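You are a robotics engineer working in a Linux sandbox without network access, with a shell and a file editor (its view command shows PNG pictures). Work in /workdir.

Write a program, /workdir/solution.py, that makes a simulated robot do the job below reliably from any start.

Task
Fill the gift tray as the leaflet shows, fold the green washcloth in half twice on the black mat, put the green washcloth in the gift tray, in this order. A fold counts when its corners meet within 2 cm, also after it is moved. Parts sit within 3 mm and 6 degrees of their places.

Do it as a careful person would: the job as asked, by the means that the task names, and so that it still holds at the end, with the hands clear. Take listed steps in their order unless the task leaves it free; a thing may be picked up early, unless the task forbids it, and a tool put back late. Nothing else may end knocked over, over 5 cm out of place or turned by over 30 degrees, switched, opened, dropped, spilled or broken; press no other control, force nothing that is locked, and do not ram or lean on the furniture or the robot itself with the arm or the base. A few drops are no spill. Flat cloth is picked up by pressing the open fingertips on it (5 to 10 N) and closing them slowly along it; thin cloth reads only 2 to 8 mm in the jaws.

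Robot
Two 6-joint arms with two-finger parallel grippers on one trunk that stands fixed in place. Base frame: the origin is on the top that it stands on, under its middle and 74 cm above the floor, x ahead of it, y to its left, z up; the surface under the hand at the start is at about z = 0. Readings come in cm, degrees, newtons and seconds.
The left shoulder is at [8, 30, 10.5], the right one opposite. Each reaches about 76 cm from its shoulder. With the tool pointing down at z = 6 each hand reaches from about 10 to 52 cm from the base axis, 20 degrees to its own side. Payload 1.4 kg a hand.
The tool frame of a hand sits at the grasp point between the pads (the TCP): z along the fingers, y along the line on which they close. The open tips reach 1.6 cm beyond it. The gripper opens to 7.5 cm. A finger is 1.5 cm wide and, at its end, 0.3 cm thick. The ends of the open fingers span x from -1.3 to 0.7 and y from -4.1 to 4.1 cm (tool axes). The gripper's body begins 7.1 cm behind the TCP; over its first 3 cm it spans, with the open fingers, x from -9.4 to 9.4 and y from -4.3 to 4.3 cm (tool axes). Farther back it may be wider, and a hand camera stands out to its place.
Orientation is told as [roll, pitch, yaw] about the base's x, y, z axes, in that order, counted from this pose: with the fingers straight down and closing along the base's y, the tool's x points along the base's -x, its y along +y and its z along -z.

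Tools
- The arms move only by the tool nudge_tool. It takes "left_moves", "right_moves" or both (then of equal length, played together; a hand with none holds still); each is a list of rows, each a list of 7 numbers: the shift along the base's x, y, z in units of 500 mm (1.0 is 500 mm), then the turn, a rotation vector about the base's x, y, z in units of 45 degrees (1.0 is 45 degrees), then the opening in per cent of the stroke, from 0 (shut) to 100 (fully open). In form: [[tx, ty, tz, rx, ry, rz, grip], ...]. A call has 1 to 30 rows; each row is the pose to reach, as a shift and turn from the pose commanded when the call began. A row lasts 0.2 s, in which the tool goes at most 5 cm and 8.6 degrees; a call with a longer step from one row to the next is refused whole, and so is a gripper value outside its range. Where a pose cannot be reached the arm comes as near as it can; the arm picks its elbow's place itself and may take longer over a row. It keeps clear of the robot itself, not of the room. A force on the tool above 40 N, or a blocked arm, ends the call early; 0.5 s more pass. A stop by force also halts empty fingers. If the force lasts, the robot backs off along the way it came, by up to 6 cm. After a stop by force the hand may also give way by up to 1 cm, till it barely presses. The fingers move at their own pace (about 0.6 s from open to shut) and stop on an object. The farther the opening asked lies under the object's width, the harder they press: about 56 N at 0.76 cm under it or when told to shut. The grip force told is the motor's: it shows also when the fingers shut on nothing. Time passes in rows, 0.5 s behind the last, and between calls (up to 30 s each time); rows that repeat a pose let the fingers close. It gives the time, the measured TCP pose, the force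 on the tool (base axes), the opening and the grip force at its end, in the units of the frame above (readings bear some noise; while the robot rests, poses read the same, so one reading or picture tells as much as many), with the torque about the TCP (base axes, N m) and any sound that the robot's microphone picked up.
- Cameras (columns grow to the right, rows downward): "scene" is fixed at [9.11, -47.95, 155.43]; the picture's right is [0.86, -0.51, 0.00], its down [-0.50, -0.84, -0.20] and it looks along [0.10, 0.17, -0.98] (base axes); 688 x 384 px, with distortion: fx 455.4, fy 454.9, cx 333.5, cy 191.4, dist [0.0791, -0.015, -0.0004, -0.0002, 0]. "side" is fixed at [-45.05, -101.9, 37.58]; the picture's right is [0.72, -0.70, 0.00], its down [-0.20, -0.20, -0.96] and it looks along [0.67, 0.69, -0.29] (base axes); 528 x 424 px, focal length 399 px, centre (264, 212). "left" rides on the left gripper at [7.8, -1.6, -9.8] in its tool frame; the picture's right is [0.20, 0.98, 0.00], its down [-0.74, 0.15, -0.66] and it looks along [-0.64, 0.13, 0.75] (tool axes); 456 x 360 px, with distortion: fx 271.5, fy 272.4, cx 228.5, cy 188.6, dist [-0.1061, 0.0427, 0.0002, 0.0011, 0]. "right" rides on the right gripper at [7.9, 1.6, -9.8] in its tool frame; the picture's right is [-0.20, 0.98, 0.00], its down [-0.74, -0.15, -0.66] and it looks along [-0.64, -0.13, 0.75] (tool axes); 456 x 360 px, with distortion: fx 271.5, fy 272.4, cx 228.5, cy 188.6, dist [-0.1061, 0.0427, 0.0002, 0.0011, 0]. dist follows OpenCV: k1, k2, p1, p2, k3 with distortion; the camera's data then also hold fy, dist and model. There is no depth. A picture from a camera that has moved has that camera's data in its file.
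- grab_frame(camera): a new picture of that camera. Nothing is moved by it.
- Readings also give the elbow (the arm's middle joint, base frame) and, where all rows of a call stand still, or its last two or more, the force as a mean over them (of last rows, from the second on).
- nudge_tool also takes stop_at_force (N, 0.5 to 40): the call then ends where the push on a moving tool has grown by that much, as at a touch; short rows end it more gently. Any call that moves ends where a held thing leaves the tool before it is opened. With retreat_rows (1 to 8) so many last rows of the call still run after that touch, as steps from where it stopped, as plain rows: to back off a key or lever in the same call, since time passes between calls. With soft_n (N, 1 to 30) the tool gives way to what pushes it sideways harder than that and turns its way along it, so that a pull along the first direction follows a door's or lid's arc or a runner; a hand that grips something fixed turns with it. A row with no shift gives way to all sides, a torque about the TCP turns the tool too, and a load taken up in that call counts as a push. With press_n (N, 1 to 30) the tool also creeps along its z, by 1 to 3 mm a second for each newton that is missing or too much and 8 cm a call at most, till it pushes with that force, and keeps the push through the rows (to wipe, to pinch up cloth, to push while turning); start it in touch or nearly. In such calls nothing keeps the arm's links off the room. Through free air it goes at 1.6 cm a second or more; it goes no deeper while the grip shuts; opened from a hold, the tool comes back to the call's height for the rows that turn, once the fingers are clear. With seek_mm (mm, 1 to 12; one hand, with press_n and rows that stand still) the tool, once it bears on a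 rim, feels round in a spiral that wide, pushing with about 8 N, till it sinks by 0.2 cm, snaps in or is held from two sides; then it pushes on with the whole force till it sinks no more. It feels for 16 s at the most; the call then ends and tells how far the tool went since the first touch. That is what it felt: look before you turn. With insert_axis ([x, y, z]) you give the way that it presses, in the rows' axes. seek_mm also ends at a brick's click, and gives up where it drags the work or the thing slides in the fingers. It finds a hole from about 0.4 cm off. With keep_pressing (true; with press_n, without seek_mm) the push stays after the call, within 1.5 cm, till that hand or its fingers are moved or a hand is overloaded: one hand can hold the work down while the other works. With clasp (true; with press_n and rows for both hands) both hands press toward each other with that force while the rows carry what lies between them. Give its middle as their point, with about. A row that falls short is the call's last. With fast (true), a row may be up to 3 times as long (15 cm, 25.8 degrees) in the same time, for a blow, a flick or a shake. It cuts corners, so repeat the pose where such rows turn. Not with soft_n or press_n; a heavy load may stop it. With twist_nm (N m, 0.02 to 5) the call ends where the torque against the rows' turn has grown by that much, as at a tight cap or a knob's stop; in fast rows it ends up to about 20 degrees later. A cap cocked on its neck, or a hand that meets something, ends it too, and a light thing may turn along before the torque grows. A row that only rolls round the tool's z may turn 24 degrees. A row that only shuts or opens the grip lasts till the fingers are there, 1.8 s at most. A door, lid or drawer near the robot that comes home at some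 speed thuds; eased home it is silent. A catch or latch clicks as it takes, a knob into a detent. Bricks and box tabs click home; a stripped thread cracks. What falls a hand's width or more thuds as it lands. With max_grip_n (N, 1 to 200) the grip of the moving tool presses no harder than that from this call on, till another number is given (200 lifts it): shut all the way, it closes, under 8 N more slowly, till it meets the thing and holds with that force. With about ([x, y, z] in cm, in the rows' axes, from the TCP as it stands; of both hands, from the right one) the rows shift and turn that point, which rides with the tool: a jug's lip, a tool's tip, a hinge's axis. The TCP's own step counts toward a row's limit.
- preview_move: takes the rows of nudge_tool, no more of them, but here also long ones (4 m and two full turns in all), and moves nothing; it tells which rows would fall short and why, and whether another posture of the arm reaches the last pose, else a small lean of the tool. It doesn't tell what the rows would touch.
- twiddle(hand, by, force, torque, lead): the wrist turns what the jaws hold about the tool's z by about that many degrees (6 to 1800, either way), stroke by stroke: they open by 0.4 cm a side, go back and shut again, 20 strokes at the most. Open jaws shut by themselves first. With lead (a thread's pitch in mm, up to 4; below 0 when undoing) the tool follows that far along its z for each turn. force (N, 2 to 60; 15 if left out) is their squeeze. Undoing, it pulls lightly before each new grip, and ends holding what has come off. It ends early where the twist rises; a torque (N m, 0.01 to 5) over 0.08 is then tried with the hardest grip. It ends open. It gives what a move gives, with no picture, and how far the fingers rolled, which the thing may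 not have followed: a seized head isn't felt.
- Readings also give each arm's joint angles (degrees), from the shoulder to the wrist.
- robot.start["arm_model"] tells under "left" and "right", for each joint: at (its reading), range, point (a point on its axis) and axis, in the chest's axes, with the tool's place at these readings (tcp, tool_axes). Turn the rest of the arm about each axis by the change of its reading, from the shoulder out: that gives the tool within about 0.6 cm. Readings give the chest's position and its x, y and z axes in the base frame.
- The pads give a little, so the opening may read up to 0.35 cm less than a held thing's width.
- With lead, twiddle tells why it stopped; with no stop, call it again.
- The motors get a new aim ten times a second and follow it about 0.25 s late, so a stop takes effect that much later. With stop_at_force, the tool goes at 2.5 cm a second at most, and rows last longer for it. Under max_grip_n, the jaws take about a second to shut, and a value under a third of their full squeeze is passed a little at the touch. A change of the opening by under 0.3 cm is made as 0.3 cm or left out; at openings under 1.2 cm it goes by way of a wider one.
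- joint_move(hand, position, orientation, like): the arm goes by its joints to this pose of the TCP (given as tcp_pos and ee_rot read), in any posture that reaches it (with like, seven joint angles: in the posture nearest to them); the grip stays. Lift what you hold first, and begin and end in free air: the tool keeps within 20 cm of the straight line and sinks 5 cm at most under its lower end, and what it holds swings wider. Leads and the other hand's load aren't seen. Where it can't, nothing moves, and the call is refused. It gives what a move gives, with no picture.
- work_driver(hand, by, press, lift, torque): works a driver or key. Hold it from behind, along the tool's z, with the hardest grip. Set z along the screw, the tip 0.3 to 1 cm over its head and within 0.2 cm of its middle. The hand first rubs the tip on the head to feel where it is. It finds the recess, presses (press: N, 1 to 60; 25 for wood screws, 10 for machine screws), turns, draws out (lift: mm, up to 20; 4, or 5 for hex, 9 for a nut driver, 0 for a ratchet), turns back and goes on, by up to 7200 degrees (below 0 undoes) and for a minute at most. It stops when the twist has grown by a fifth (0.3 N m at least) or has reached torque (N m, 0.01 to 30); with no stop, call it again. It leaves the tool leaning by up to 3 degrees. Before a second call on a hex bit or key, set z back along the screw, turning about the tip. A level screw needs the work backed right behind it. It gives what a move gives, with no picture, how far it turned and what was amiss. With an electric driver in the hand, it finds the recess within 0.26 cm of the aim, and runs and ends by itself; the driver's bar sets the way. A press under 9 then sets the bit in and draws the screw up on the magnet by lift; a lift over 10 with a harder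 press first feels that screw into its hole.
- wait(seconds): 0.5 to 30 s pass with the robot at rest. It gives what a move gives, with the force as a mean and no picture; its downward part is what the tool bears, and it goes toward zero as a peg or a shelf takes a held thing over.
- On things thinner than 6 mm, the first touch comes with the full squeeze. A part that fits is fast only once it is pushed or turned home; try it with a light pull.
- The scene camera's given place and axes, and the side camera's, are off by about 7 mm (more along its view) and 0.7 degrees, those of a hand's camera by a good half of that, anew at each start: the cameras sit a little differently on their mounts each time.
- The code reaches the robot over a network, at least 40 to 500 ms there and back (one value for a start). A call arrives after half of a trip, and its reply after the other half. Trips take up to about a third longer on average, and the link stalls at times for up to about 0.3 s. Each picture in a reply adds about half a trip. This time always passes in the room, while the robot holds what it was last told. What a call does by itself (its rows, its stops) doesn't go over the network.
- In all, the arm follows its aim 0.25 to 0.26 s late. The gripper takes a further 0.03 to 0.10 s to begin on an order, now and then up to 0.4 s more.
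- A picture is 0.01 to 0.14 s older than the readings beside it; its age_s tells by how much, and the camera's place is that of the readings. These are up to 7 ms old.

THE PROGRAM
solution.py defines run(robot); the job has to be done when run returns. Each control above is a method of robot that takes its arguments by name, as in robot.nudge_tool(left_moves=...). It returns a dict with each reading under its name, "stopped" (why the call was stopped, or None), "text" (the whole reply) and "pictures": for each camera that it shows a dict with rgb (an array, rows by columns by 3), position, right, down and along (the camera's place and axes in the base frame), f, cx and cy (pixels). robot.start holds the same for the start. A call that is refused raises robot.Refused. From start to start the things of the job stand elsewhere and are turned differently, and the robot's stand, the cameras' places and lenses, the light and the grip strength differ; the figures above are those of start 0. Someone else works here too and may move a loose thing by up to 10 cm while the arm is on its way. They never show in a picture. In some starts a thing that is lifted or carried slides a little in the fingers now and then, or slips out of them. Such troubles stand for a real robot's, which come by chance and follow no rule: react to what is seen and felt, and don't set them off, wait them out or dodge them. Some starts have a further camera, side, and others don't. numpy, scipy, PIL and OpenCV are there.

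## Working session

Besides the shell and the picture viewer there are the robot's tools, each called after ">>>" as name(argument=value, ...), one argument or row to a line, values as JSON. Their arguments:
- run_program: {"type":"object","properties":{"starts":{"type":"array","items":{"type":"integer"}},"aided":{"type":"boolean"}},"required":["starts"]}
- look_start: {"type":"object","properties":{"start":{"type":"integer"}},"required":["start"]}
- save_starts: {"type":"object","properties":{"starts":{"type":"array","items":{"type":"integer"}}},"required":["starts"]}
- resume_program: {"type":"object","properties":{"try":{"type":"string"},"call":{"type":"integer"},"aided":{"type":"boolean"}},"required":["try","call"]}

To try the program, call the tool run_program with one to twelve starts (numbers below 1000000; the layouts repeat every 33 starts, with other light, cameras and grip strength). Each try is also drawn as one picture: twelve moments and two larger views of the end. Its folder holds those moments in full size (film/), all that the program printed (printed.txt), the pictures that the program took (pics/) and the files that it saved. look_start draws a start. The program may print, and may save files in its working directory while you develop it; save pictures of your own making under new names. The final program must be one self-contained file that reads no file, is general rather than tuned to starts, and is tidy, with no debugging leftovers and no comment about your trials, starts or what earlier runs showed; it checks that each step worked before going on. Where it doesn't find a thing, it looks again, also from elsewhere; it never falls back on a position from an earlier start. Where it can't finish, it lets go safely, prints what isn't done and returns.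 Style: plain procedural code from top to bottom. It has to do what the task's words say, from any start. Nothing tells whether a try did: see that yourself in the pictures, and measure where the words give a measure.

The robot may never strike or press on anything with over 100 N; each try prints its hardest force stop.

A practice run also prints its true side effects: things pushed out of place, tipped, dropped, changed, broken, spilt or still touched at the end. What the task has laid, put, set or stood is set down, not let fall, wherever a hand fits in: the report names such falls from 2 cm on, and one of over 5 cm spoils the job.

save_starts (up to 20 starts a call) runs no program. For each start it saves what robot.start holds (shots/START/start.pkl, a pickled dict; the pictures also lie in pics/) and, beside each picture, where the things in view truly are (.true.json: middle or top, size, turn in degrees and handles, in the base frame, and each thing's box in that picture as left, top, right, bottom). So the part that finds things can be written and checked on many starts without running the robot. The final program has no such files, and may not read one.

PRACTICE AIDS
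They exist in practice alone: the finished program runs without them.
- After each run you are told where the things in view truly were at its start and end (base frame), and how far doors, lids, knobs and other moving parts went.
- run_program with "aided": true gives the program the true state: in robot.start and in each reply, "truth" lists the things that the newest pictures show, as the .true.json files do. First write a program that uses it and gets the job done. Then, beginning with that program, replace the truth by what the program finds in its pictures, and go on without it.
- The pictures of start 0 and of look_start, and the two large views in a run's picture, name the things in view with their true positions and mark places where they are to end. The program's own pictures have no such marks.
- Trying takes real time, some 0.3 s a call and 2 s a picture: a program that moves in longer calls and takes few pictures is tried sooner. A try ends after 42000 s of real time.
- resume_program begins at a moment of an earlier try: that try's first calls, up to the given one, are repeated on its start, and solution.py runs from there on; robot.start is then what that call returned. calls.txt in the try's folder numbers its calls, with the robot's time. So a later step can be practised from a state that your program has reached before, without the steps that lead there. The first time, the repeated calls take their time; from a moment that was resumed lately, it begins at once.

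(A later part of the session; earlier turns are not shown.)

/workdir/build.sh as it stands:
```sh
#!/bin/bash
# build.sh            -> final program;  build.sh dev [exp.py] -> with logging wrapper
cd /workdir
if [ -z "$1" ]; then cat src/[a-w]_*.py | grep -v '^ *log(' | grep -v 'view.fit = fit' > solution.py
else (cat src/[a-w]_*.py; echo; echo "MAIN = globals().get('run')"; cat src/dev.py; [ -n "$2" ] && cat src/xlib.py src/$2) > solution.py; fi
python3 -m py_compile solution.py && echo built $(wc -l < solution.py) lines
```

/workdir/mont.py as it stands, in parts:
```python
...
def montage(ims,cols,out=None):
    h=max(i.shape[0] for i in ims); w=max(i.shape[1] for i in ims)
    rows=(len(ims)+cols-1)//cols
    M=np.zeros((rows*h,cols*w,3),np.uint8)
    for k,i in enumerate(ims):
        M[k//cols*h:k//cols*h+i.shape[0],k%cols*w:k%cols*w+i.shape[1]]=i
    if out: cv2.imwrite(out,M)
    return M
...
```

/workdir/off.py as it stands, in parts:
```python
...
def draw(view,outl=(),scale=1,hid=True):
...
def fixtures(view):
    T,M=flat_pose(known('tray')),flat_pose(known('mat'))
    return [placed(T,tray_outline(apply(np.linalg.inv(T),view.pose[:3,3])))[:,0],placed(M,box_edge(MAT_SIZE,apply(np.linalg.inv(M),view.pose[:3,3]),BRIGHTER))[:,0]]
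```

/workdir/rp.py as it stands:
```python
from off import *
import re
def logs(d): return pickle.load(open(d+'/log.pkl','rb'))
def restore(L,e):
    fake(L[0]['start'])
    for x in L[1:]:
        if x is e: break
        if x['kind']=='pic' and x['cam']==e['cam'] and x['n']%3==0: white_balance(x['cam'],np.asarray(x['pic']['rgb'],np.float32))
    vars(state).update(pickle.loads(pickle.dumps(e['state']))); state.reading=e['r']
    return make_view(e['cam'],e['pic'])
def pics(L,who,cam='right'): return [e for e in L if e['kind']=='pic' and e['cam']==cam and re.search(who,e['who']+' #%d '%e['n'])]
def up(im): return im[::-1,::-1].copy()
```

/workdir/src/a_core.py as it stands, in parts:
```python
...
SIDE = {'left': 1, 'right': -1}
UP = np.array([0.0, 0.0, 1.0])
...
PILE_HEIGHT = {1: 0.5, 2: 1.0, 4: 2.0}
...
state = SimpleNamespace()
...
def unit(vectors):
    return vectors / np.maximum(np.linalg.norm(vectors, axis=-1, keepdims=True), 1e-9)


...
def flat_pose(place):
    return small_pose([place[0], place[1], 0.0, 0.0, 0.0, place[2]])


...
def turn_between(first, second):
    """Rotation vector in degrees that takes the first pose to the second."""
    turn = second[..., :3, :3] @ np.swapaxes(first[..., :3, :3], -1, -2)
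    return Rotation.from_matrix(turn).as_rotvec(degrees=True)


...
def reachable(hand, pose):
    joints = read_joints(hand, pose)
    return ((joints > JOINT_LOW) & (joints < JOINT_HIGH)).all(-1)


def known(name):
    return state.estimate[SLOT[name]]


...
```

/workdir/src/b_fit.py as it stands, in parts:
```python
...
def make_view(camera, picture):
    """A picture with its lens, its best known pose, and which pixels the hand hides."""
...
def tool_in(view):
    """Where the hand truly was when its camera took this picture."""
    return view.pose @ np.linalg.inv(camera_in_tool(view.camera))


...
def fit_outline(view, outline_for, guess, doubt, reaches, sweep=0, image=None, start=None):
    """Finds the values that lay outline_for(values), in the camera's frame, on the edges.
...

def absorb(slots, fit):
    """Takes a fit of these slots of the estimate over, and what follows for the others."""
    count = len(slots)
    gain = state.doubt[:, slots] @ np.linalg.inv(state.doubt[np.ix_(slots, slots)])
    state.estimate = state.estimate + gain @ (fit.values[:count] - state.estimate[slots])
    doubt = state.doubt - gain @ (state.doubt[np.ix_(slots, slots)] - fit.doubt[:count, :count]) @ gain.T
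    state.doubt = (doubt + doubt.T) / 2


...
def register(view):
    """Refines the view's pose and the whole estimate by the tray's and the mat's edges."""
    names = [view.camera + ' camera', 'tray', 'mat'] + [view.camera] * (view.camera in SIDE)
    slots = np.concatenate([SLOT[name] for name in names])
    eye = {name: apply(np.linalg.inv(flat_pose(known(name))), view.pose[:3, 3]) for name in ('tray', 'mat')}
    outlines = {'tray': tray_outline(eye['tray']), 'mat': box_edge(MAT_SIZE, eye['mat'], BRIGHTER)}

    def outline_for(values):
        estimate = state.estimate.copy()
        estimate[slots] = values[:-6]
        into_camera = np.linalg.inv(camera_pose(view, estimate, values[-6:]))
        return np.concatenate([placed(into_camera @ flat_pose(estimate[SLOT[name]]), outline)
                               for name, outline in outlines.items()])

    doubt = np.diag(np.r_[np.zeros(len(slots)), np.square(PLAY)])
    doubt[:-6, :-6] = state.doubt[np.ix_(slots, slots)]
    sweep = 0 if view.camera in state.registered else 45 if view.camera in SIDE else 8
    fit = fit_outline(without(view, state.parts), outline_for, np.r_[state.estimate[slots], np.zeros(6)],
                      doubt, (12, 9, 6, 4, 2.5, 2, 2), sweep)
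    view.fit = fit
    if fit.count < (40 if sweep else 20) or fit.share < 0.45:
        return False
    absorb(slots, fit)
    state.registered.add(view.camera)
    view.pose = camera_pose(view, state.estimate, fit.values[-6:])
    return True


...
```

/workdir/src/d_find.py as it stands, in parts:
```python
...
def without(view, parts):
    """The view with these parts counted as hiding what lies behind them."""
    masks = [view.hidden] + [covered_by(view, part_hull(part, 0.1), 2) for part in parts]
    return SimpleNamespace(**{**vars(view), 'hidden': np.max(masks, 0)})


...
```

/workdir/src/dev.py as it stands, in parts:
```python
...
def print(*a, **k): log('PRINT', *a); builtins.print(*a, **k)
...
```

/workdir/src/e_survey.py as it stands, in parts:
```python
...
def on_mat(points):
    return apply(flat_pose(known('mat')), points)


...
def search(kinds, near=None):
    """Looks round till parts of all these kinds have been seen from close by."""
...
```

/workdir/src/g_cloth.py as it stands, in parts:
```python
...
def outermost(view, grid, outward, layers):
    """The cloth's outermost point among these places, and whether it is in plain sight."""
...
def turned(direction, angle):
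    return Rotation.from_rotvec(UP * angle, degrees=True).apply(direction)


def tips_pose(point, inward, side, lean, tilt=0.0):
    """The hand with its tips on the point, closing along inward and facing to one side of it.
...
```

View /workdir/v/a.png

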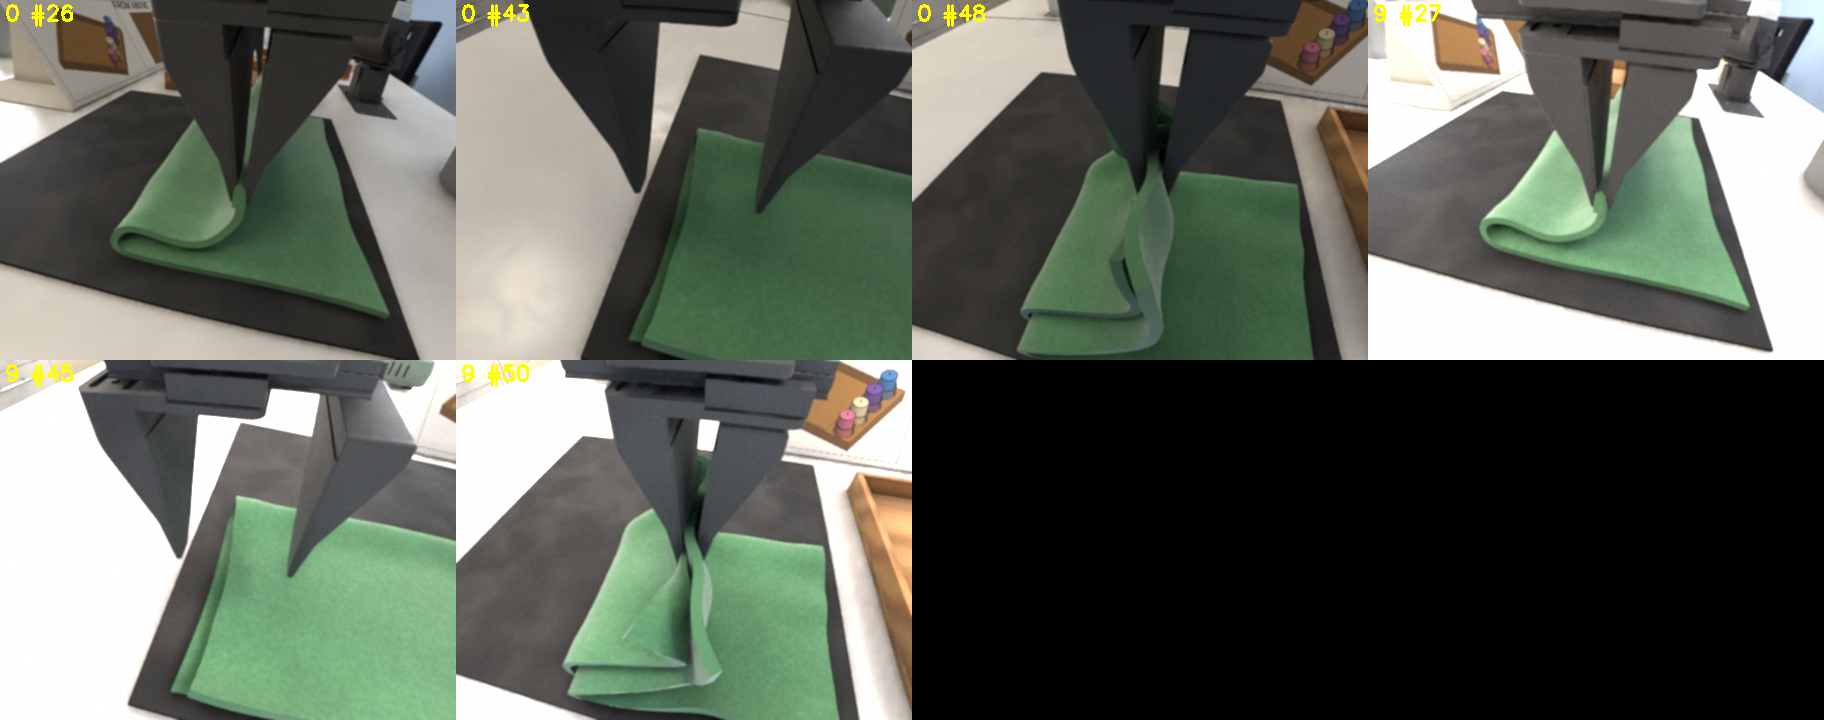

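```bash
cd /workdir && cat off.py | head -30; ./build.sh >/dev/null; cat > t30.py <<'E'
from rp import *
for s in (13,24,19):
    L=logs('runs/013_start%d'%s); e=pics(L,'hover')[0]
    for sw in (0,1):
        v=restore(L,e); p0=tool_in(v)
        if sw: state.registered.discard('right')
        ok=register(v); p1=tool_in(v)
        print(s,sw,ok,v.fit.count,round(v.fit.share,2),p0[:3,3],p1[:3,3]-p0[:3,3],turn_between(p0,p1))
    for skew in (10,20,30,36,45):
        way=turned(np.array([-1.,0,0]),-skew); leans=np.arange(0,50)
        print(' skew',skew,[ (sd,leans[reachable('right',tips_pose(np.array([43.2,18.6,.3])+1.2*way,way,sd,leans))][:1]) for sd in (1,-1)],end='')
    print()
E
python3 t30.py; grep -h RES runs/013_*/out.txt | grep -E 'v2|k3' | cut -c1-150
```

```text
# offline helpers: loads the sources into one namespace
import glob,pickle,sys,time
from mont import montage,lab,start
for f in sorted(glob.glob('/workdir/src/[a-z]_*.py')): exec(compile(open(f).read(),f,'exec'))
np.set_printoptions(precision=2,suppress=True,linewidth=200)
def fake(st): start_up(SimpleNamespace(start=st))
def draw(view,outl=(),scale=1,hid=True):
    im=np.clip(view.rgb[...,::-1],0,255).astype(np.uint8).copy()
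    if hid:
        c,_=cv2.findContours(view.hidden,cv2.RETR_LIST,cv2.CHAIN_APPROX_NONE); cv2.drawContours(im,c,-1,(255,0,255),1)
    im=cv2.resize(im,None,fx=scale,fy=scale,interpolation=cv2.INTER_CUBIC)
    for P in outl:
        for a in (pixels_of(view,P)+.5)*scale-.5:
            if abs(a).max()<5000: cv2.circle(im,(int(a[0]*16),int(a[1]*16)),14,(0,255,255),-1,cv2.LINE_AA,4)
    return im
def fixtures(view):
    T,M=flat_pose(known('tray')),flat_pose(known('mat'))
    return [placed(T,tray_outline(apply(np.linalg.inv(T),view.pose[:3,3])))[:,0],placed(M,box_edge(MAT_SIZE,apply(np.linalg.inv(M),view.pose[:3,3]),BRIGHTER))[:,0]]
13 0 False 9 0.11 [43.56 19.45  4.8 ] [0. 0. 0.] [0. 0. 0.]
13 1 False 8 0.1 [43.56 19.45  4.8 ] [0. 0. 0.] [0. 0. 0.]
 skew 10 [(1, array([], dtype=int64)), (-1, array([35]))] skew 20 [(1, array([], dtype=int64)), (-1, array([34]))] skew 30 [(1, array([], dtype=int64)), (-1, array([33]))] skew 36 [(1, array([], dtype=int64)), (-1, array([34]))] skew 45 [(1, array([], dtype=int64)), (-1, array([34]))]
24 0 True 82 1.0 [43.73 18.02  4.79] [ 0.18 -0.1  -0.35] [-0.4  -0.09 -0.03]
24 1 True 82 1.0 [43.73 18.02  4.79] [ 0.18 -0.1  -0.35] [-0.4  -0.08 -0.04]
 skew 10 [(1, array([], dtype=int64)), (-1, array([34]))] skew 20 [(1, array([], dtype=int64)), (-1, array([32]))] skew 30 [(1, array([], dtype=int64)), (-1, array([32]))] skew 36 [(1, array([], dtype=int64)), (-1, array([32]))] skew 45 [(1, array([], dtype=int64)), (-1, array([33]))]
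19 0 True 81 0.99 [42.45 18.8   4.21] [ 0.19 -0.22 -0.64] [-0.34 -0.34 -0.1 ]
19 1 True 81 0.99 [42.45 18.8   4.21] [ 0.19 -0.22 -0.64] [-0.34 -0.34 -0.1 ]
 skew 10 [(1, array([], dtype=int64)), (-1, array([36]))] skew 20 [(1, array([], dtype=int64)), (-1, array([35]))] skew 30 [(1, array([], dtype=int64)), (-1, array([34]))] skew 36 [(1, array([], dtype=int64)), (-1, array([35]))] skew 45 [(1, array([], dtype=int64)), (-1, array([35]))]
RES v2 k2 s0 gap 1.01 spread 1.7 -> 2.0 d [-0.2  0.3  0.  -0.3  0.  -0.4  0.2  0.4] z [3.  0.6 1.4 2.3]
RES v3 k3 s0 gap 0.00 spread 2.0 -> 2.0 d [-0.2  0.1  0.   0.2  0.1 -0.4  0.1 -0.1] z [3.5 0.9 1.5 2.3]
RES v2 k1 s1 gap 0.94 spread 1.7 -> 2.2 d [ 0.1  0.2 -0.1 -0.2 -0.2  0.   0.2 -0.1] z [4.  0.6 2.  2.9]
RES v5 k3 s1 gap 0.00 spread 2.2 -> 2.1 d [ 0.1  0.   0.1  0.1 -0.2 -0.2 -0.   0. ] z [4.1 0.9 1.5 2.1]
RES v2 k2 s19 gap 1.00 spread 3.0 -> 2.0 d [ 0.7 -0.1 -0.6  0.8 -0.4  0.   0.4 -0.7] z [4.8 0.6 1.9 2.8]
RES v1 k3 s19 gap 0.00 spread 2.0 -> 3.2 d [ 0.2  0.5 -0.1 -1.  -0.1  0.1 -0.1  0.6] z [4.4 1.3 1.3 2.2]
RES v2 k0 s2 gap 1.12 spread 1.5 -> 1.7 d [-0.8  0.1  0.8 -0.4 -0.2  0.   0.1  0.1] z [3.7 0.6 2.  2.5]
RES v2 k3 s2 gap 0.00 spread 2.5 -> 2.4 d [-0.3 -0.  -0.1  0.1  0.3 -0.2  0.1  0.2] z [3.1 1.3 1.9 2.7]
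RES v0 k3 s4 gap 0.00 spread 5.2 -> 5.1 d [-1.6 -0.2  0.6  0.2  0.6  0.   0.4 -0.1] z [3.9 0.9 1.7 2.8]
RES v1 k3 s5 gap 0.00 spread 4.9 -> 3.7 d [-1.3 -0.3  0.3  0.8  0.7 -1.3  0.5  0.7] z [4.5 1.1 1.6 3. ]
RES v2 k3 s6 gap 0.00 spread 3.9 -> 3.5 d [ 0.5 -0.1 -0.6  0.  -0.2  0.1  0.3 -0. ] z [4.5 1.4 1.7 2.6]
RES v3 k3 s7 gap 0.00 spread 4.0 -> 4.3 d [-1.   0.4  0.6 -0.1 -0.2 -0.3  0.7 -0.1] z [4.  0.9 1.5 2.3]
RES v5 k3 s8 gap 0.00 spread 2.7 -> 2.3 d [ 0.3 -0.1 -0.3  0.4 -0.1 -0.1  0.2 -0.3] z [4.  1.  1.6 2.3]
RES v2 k0 s9 gap 1.10 spread 0.9 -> 1.4 d [-0.5  0.5 -0.  -0.2  0.1 -0.5  0.5  0.2] z [3.3 0.6 1.  1.7]
RES v2 k3 s9 gap 0.00 spread 2.7 -> 3.0 d [-0.4  0.2  0.3 -0.3  0.  -0.   0.   0.3] z [2.9 0.9 1.9 2.5]
```

```bash
cd /workdir && cat > t30.py <<'E'
from rp import *
L=logs('runs/013_start13'); ims=[]
for e in pics(L,'study')+pics(L,'hover')[:1]:
    v=restore(L,e); a=draw(v,fixtures(v)); ok=register(v); print(e['n'],ok,v.fit.count,v.fit.share,known('right')[:3],np.degrees(known('right')[3:]),known('tray'),known('mat')); ims+=[up(a),up(draw(v,fixtures(v)))]
montage(ims,4,'v/a.png')
E
python3 t30.py; cat runs/013_start13/printed.txt | tail -3
```

```text
2 True 147 0.4819672131147541 [ 0.12 -0.09  0.23] [ 0.22 -0.19 -0.03 -0.72 -0.32 -3.63  2.55 -0.33] [29.18  0.34  0.01] [30.3  33.83 -0.  ]
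4 True 124 0.5933014354066986 [0.23 0.02 0.12] [ 0.26 -0.1  -0.35 -0.86 -0.22 -2.95  3.01 -1.59] [29.19  0.03  0.02] [30.   33.48  0.01]
6 True 120 0.5063291139240507 [0.11 0.05 0.13] [ 0.3   0.46 -0.25 -0.84 -0.26 -2.99  2.18 -1.41] [29.4  -0.12  0.02] [30.29 33.26  0.01]
18 False 9 0.10975609756097561 [ 0.22 -0.65 -0.02] [ 0.51  0.65 -0.63 -1.18 -0.18 -2.69  1.98 -1.44] [29.68 -1.19  0.01] [30.48 32.37  0.01]
    raise GiveUp('the washcloth cannot be pinched')
<run_path>.GiveUp: the washcloth cannot be pinched
```

View /workdir/v/a.png

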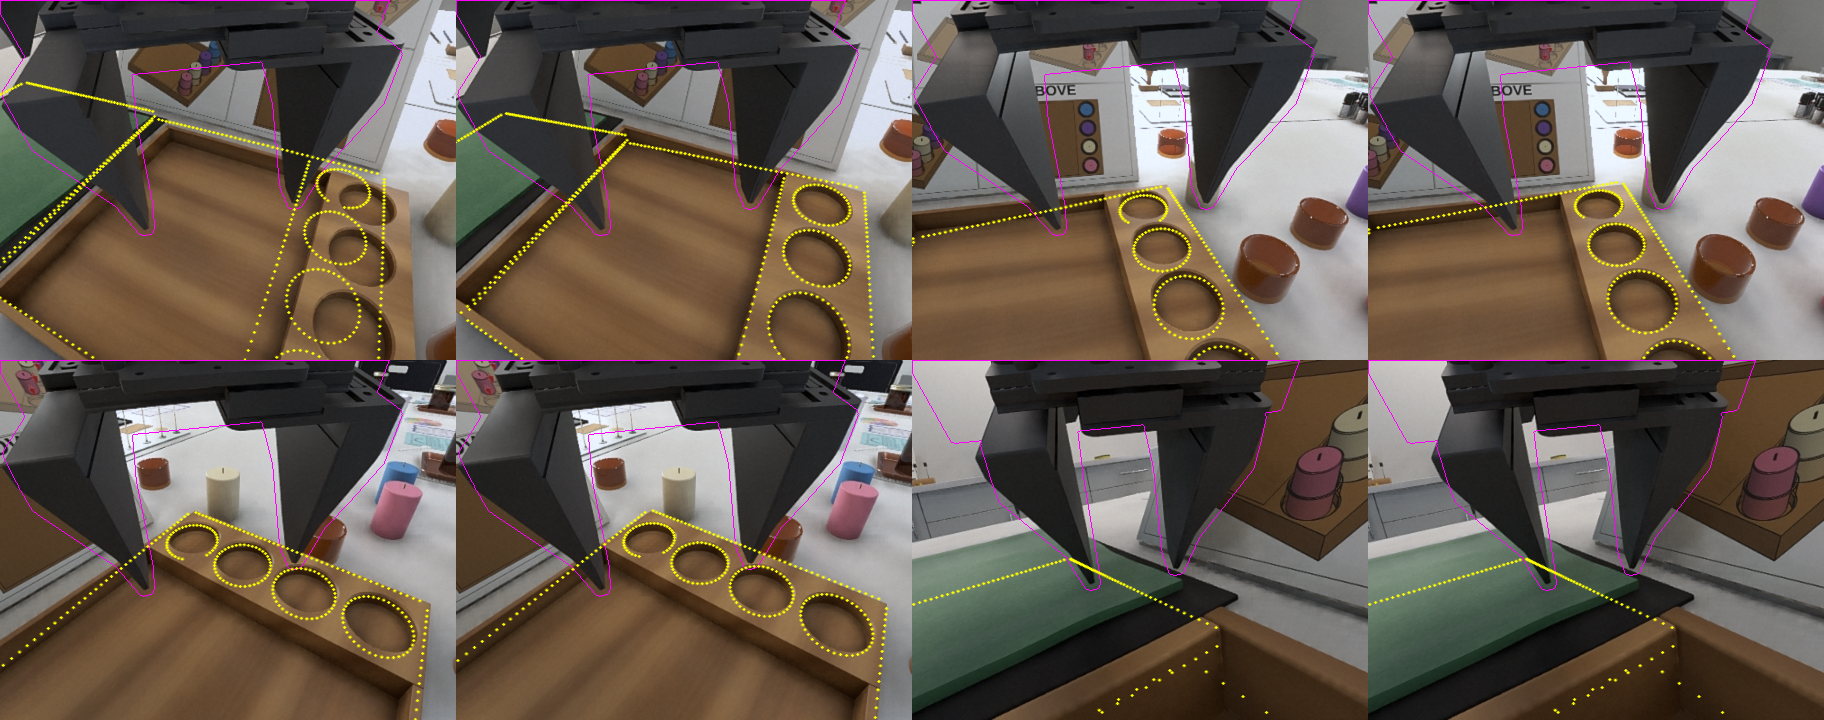

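```bash
cd /workdir && cat > t31.py <<'E'
from rp import *
import glob
for d in sorted(glob.glob('runs/01[123]_*')):
    L=logs(d); o={}
    for e in L:
        if e['kind']=='pic' and e['cam'] in SIDE and re.search('look_from|hover|fold_over|set_down<|close_in',e['who']) and 'see_held' not in e['who'] and 'dev' not in e['who'] and e['n']<110:
            v=restore(L,e); ok=register(v); o.setdefault(e['cam'][0],[]).append((v.fit.count,v.fit.share))
    print(d[5:],*[k+' '+' '.join('%d'%(100*s) if c>=20 else '.' for c,s in x[:22]) for k,x in o.items()])
E
time python3 t31.py
```

```text
011_start0 r 87 91 98 95 67 . . . . . 94 86 . . 96 96 96 . . . . 92
011_start1 r 91 96 97 97 . . . . . . 87 86 . 98 100 67 100 100 .
011_start10 r 89 86 91 94 . . . . . . 56 80 . . 93 89 83 . . . . .
011_start19 r 90 90 93 95 . . . 100 96 92 73 92 . . 97 86 95 100 . . . 97
012_start13 r 46 57 47 l 100 94 100 100 100 100 100 100
012_start19 r 90 85 95 86 99 82 78 73 l 100 92 100 100 100 100 100 90 92 99 100 100 94 88 94 97 94 79 69 55 84 67
012_start2 r 89 84 90 98 96 96 100 95 92 97 93 98 92 83 92 98 l 75 100 82 74 94 97 100 96 79 80
013_start0 r 86 93 95 99 91 98 99 95 100 98 99 99 99 99 98 99 99 93 88 l 100 100 85 100 93 100 100 100 77 91
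013_start1 r 89 95 99 98 92 100 100 96 76 99 87 94 100 100 100 96 94 l 100 100 92 96 95 100 100 100 82 88
013_start13 r 48 59 50 . . . . l 100 94 100 100 100 100 85 100 100 100 100 80 100 100 100 100 83 100 100 100 100 82
013_start19 r 91 88 97 98 99 l 100 93 100 100 100 94 100 89 100 100 98 98 100 92 100 98 91 96 82 95 99 93
013_start2 r 90 85 86 98 91 96 99 95 99 97 100 98 98 100 99 97 97 l 75 100 81 81 96 96 100 99 84 91
013_start24 r 90 94 95 100 92 90 80 l 100 87 100 100 100 100 84 100 100 100 100 85 100 100 100 100 82 98 100 100 100 83
013_start4 r 89 86 98 97 90 97 100 92 98 95 100 95 96 95 97 97 96 93 l 99 100 93 97 92 100 98 100 78 86
013_start5 r 87 98 99 97 98 97 99 96 87 98 99 96 97 96 100 95 98 95 l 93 100 84 100 90 100 100 99 83 91
013_start6 r 83 89 95 100 89 100 99 98 87 98 99 94 100 99 98 99 100 94 l 100 100 91 97 93 97 100 98 77 83
013_start7 r 90 84 89 98 90 97 100 96 95 98 100 98 100 93 99 95 100 96 l 100 100 87 98 96 100 100 100 85 85
013_start8 r 95 98 96 100 97 98 100 97 100 100 100 100 100 100 100 100 100 98 86 l 94 100 86 80 95 96 100 100 79 87
013_start9 r 88 99 97 100 96 97 99 97 99 100 100 100 99 100 100 100 l 93 100 93 100 90 98 100 99 83 95
real	1m40.069s
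user	1m39.877s
sys	0m1.456s
```

```bash
cd /workdir && python3 - <<'E'
import re
p='src/b_fit.py'; s=open(p).read()
old=s[s.index("    sweep = 0 if view.camera in state.registered"):s.index("    absorb(slots, fit)\n    state.registered.add")]
new='''    guess, bare, fits = np.r_[state.estimate[slots], np.zeros(6)], without(view, state.parts), []
    starts = np.random.default_rng(0).multivariate_normal(guess, doubt, 8)
    first_time = view.camera not in state.registered
    for start in [guess] * (2 - first_time) + list(starts[:8 if first_time else 2]):
        sweep = (45 if view.camera in SIDE else 8) * (first_time or len(fits) > 0)
        fit = fit_outline(bare, outline_for, guess, doubt, (12, 9, 6, 4, 2.5, 2, 2), sweep, start=start)
        fit.good = fit.count >= (40 if sweep else 20) and fit.share > 0.62
        fits.append(fit)
        if fit.good and fit.share > 0.72 or fit.count < 20 * fit.share or not fit.count:
            break
    fit = max(fits, key=lambda fit: (fit.good, fit.count))
    view.fit = fit
    if not fit.good:
        return False
'''
s=s.replace(old,new); open(p,'w').write(s)
E
cat > t32.py <<'E'
from rp import *
import glob
rng=np.random.default_rng(1)
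for d in sorted(glob.glob('runs/013_*')):
    L=logs(d); o=[]
    for e in (pics(L,'study')[0],pics(L,'look_down','left')[0]):
        v=restore(L,e); t=time.time(); ok=register(v); t=time.time()-t; ref=np.linalg.inv(flat_pose(known('tray' if e['cam']=='right' else 'mat')))@v.pose; o.append('| %s %d %.2f %.1fs'%(ok,v.fit.count,v.fit.share,t))
        for k in range(5):
            v=restore(L,e); state.estimate=state.estimate+rng.multivariate_normal(0*state.estimate,state.doubt)*.7; v=make_view(e['cam'],e['pic']); ok=register(v)
            p=np.linalg.inv(flat_pose(known('tray' if e['cam']=='right' else 'mat')))@v.pose
            o.append('%.1f'%np.linalg.norm((p-ref)[:3,3]) if ok else 'X')
    print(d[9:],*o)
E
time python3 t32.py
```

```text
start0 | True 272 0.87 0.4s 0.0 0.0 0.1 0.1 0.0 | True 135 1.00 0.2s 0.0 0.1 0.2 0.2 0.0
start1 | True 224 0.90 0.4s 0.0 0.0 0.0 0.1 0.0 | True 148 1.00 0.3s 0.1 0.1 0.0 0.1 0.0
start13 | True 270 0.95 0.9s 0.0 0.1 0.1 0.0 0.0 | True 46 1.00 0.2s 0.4 0.7 0.6 0.4 0.9
start19 | True 262 0.92 0.4s 0.0 0.1 0.0 0.1 0.1 | True 54 1.00 0.2s 0.8 0.4 0.3 0.4 0.8
start2 | True 266 0.90 0.3s 0.0 0.0 0.0 0.0 0.0 | True 108 0.75 0.3s 0.9 0.9 0.9 0.9 0.9
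start24 | True 201 0.91 0.3s 0.1 0.0 0.0 0.0 0.1 | True 54 1.00 0.2s 0.8 0.2 0.6 0.8 0.8
start4 | True 260 0.90 0.4s 0.0 0.2 0.0 0.1 0.1 | True 118 0.99 0.2s 0.1 0.2 0.0 0.4 0.1
start5 | True 245 0.87 0.4s 0.2 0.1 0.1 0.1 0.1 | True 148 0.93 0.2s 0.1 0.0 0.0 0.1 0.0
start6 | True 227 0.84 0.3s 0.1 0.2 0.2 0.1 0.2 | True 166 1.00 0.3s 0.0 0.0 0.1 0.0 0.0
start7 | True 266 0.90 0.3s 0.1 0.0 0.1 0.0 0.0 | True 179 1.00 0.3s 0.0 0.1 0.1 0.0 0.1
start8 | True 286 0.96 0.4s 0.0 0.0 0.0 0.0 0.0 | True 143 0.95 0.3s 0.0 0.0 0.2 0.1 0.1
start9 | True 231 0.89 0.3s 0.1 0.3 0.1 0.0 0.1 | True 135 0.94 0.2s 0.1 0.0 0.1 0.2 0.2
real	0m50.591s
user	1m1.401s
sys	0m1.390s
```

```bash
cd /workdir && python3 - <<'E'
p='src/b_fit.py'; s=open(p).read()
old=s[s.index("    guess, bare, fits = np.r_"):s.index("    absorb(slots, fit)\n    state.registered.add")]
new='''    guess, bare = np.r_[state.estimate[slots], np.zeros(6)], without(view, state.parts)
    sweep, known_before = 45 if view.camera in SIDE else 8, view.camera in state.registered
    draws = np.random.default_rng(0).multivariate_normal(guess, doubt, 1 if known_before else 8)
    fit = None
    for start, reach in [(guess, 0)] * known_before + [(start, sweep) for start in [guess, *draws]]:
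        tried = fit_outline(bare, outline_for, guess, doubt, (12, 9, 6, 4, 2.5, 2, 2), reach, start=start)
        if fit is None or tried.count > max(1.1 * fit.count, 40):
            fit, enough = tried, 40 if reach else 20
        if fit.share > 0.82 or fit.count <= 40 * fit.share:
            break
    view.fit = fit
    if fit.count < enough or fit.share < 0.62:
        return False
'''
s=s.replace(old,new); open(p,'w').write(s)
E
python3 t32.py | cut -c1-120 | head -5
cat > t33.py <<'E'
from rp import *
import glob
for s in (19,24,0,5):
    L=logs('runs/013_start%d'%s)
    for cam in SIDE:
        e=pics(L,'hover',cam)[0]; v=restore(L,e); register(v)
        c=np.array([t for t in pics(L,'look_down','left')[1]['truth'] if t['name']=='green washcloth'][0]['own_corners'])
        P=on_mat(c-[29.8,1.5+30*(s>12),0]); k=3 if cam=='left' else 2; E=P[k]*[1,1,0]+[0,-1.3*SIDE[cam],.3]
        u=tool_in(v)[:3,1]*[1,1,0]; u=unit(u*np.sign(-u[0]))
        along, across = np.meshgrid(np.linspace(-4, 4, 81), np.linspace(-0.5, 0.5, 11)); o=[]
        for h in (.5,.6,.7):
            PILE_HEIGHT[1]=h; edge,sure=outermost(v,E+along[...,None]*u+across[...,None]*np.cross(UP,u),-u,1); o.append((edge-E)@u)
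        print(s,cam,u,np.array(o))
E
python3 t33.py
```

```text
start0 | True 272 0.87 0.4s 0.0 0.0 0.1 0.1 0.0 | True 135 1.00 0.3s 0.0 0.1 0.2 0.2 0.0
start1 | True 224 0.90 0.4s 0.0 0.0 0.0 0.1 0.0 | True 148 1.00 0.3s 0.1 0.1 0.0 0.1 0.0
start13 | True 270 0.95 0.7s 0.0 0.1 0.1 0.0 0.0 | True 46 1.00 0.3s 0.4 0.7 0.6 0.4 0.9
start19 | True 262 0.92 0.4s 0.0 0.1 0.0 0.1 0.1 | True 54 1.00 0.3s 0.8 0.4 0.3 0.4 0.8
start2 | True 266 0.90 0.4s 0.0 0.0 0.0 0.0 0.0 | True 108 0.75 2.6s 0.9 0.9 0.9 0.2 0.9
19 left [-1.   -0.02  0.  ] [-0.15 -0.15 -0.15]
19 right [-0.95  0.32  0.  ] [-0.25 -0.15 -0.05]
24 left [-1.   -0.04  0.  ] [-0.15 -0.15 -0.15]
24 right [-0.88  0.47  0.  ] [-0.21 -0.05  0.09]
0 left [-1.   -0.02  0.  ] [-0.35 -0.21 -0.21]
0 right [-1. -0.  0.] [-0.05 -0.05 -0.05]
5 left [-1.   -0.03  0.  ] [-0.23 -0.23 -0.23]
5 right [-1.   -0.01  0.  ] [-0.05 -0.05  0.05]
```

```bash
cd /workdir && cat > t30.py <<'E'
from rp import *
L=logs('runs/013_start2'); ims=[]; rng=np.random.default_rng(3)
e=pics(L,'look_down','left')[0]
for k in range(4):
    v=restore(L,e); state.estimate=state.estimate+rng.multivariate_normal(0*state.estimate,state.doubt)*.7*(k>0); v=make_view(e['cam'],e['pic']); ok=register(v)
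    print(ok,v.fit.count,v.fit.share,(np.linalg.inv(flat_pose(known('mat')))@v.pose)[:3,3]); ims+=[up(draw(v,fixtures(v)))]
montage(ims,4,'v/a.png')
E
python3 t30.py
```

```text
True 108 0.75 [-18.8   20.08  22.07]
True 107 0.9469026548672567 [-19.26  19.32  22.05]
True 110 0.9322033898305084 [-19.31  19.33  21.92]
True 100 0.7092198581560284 [-18.81  20.08  22.09]
```

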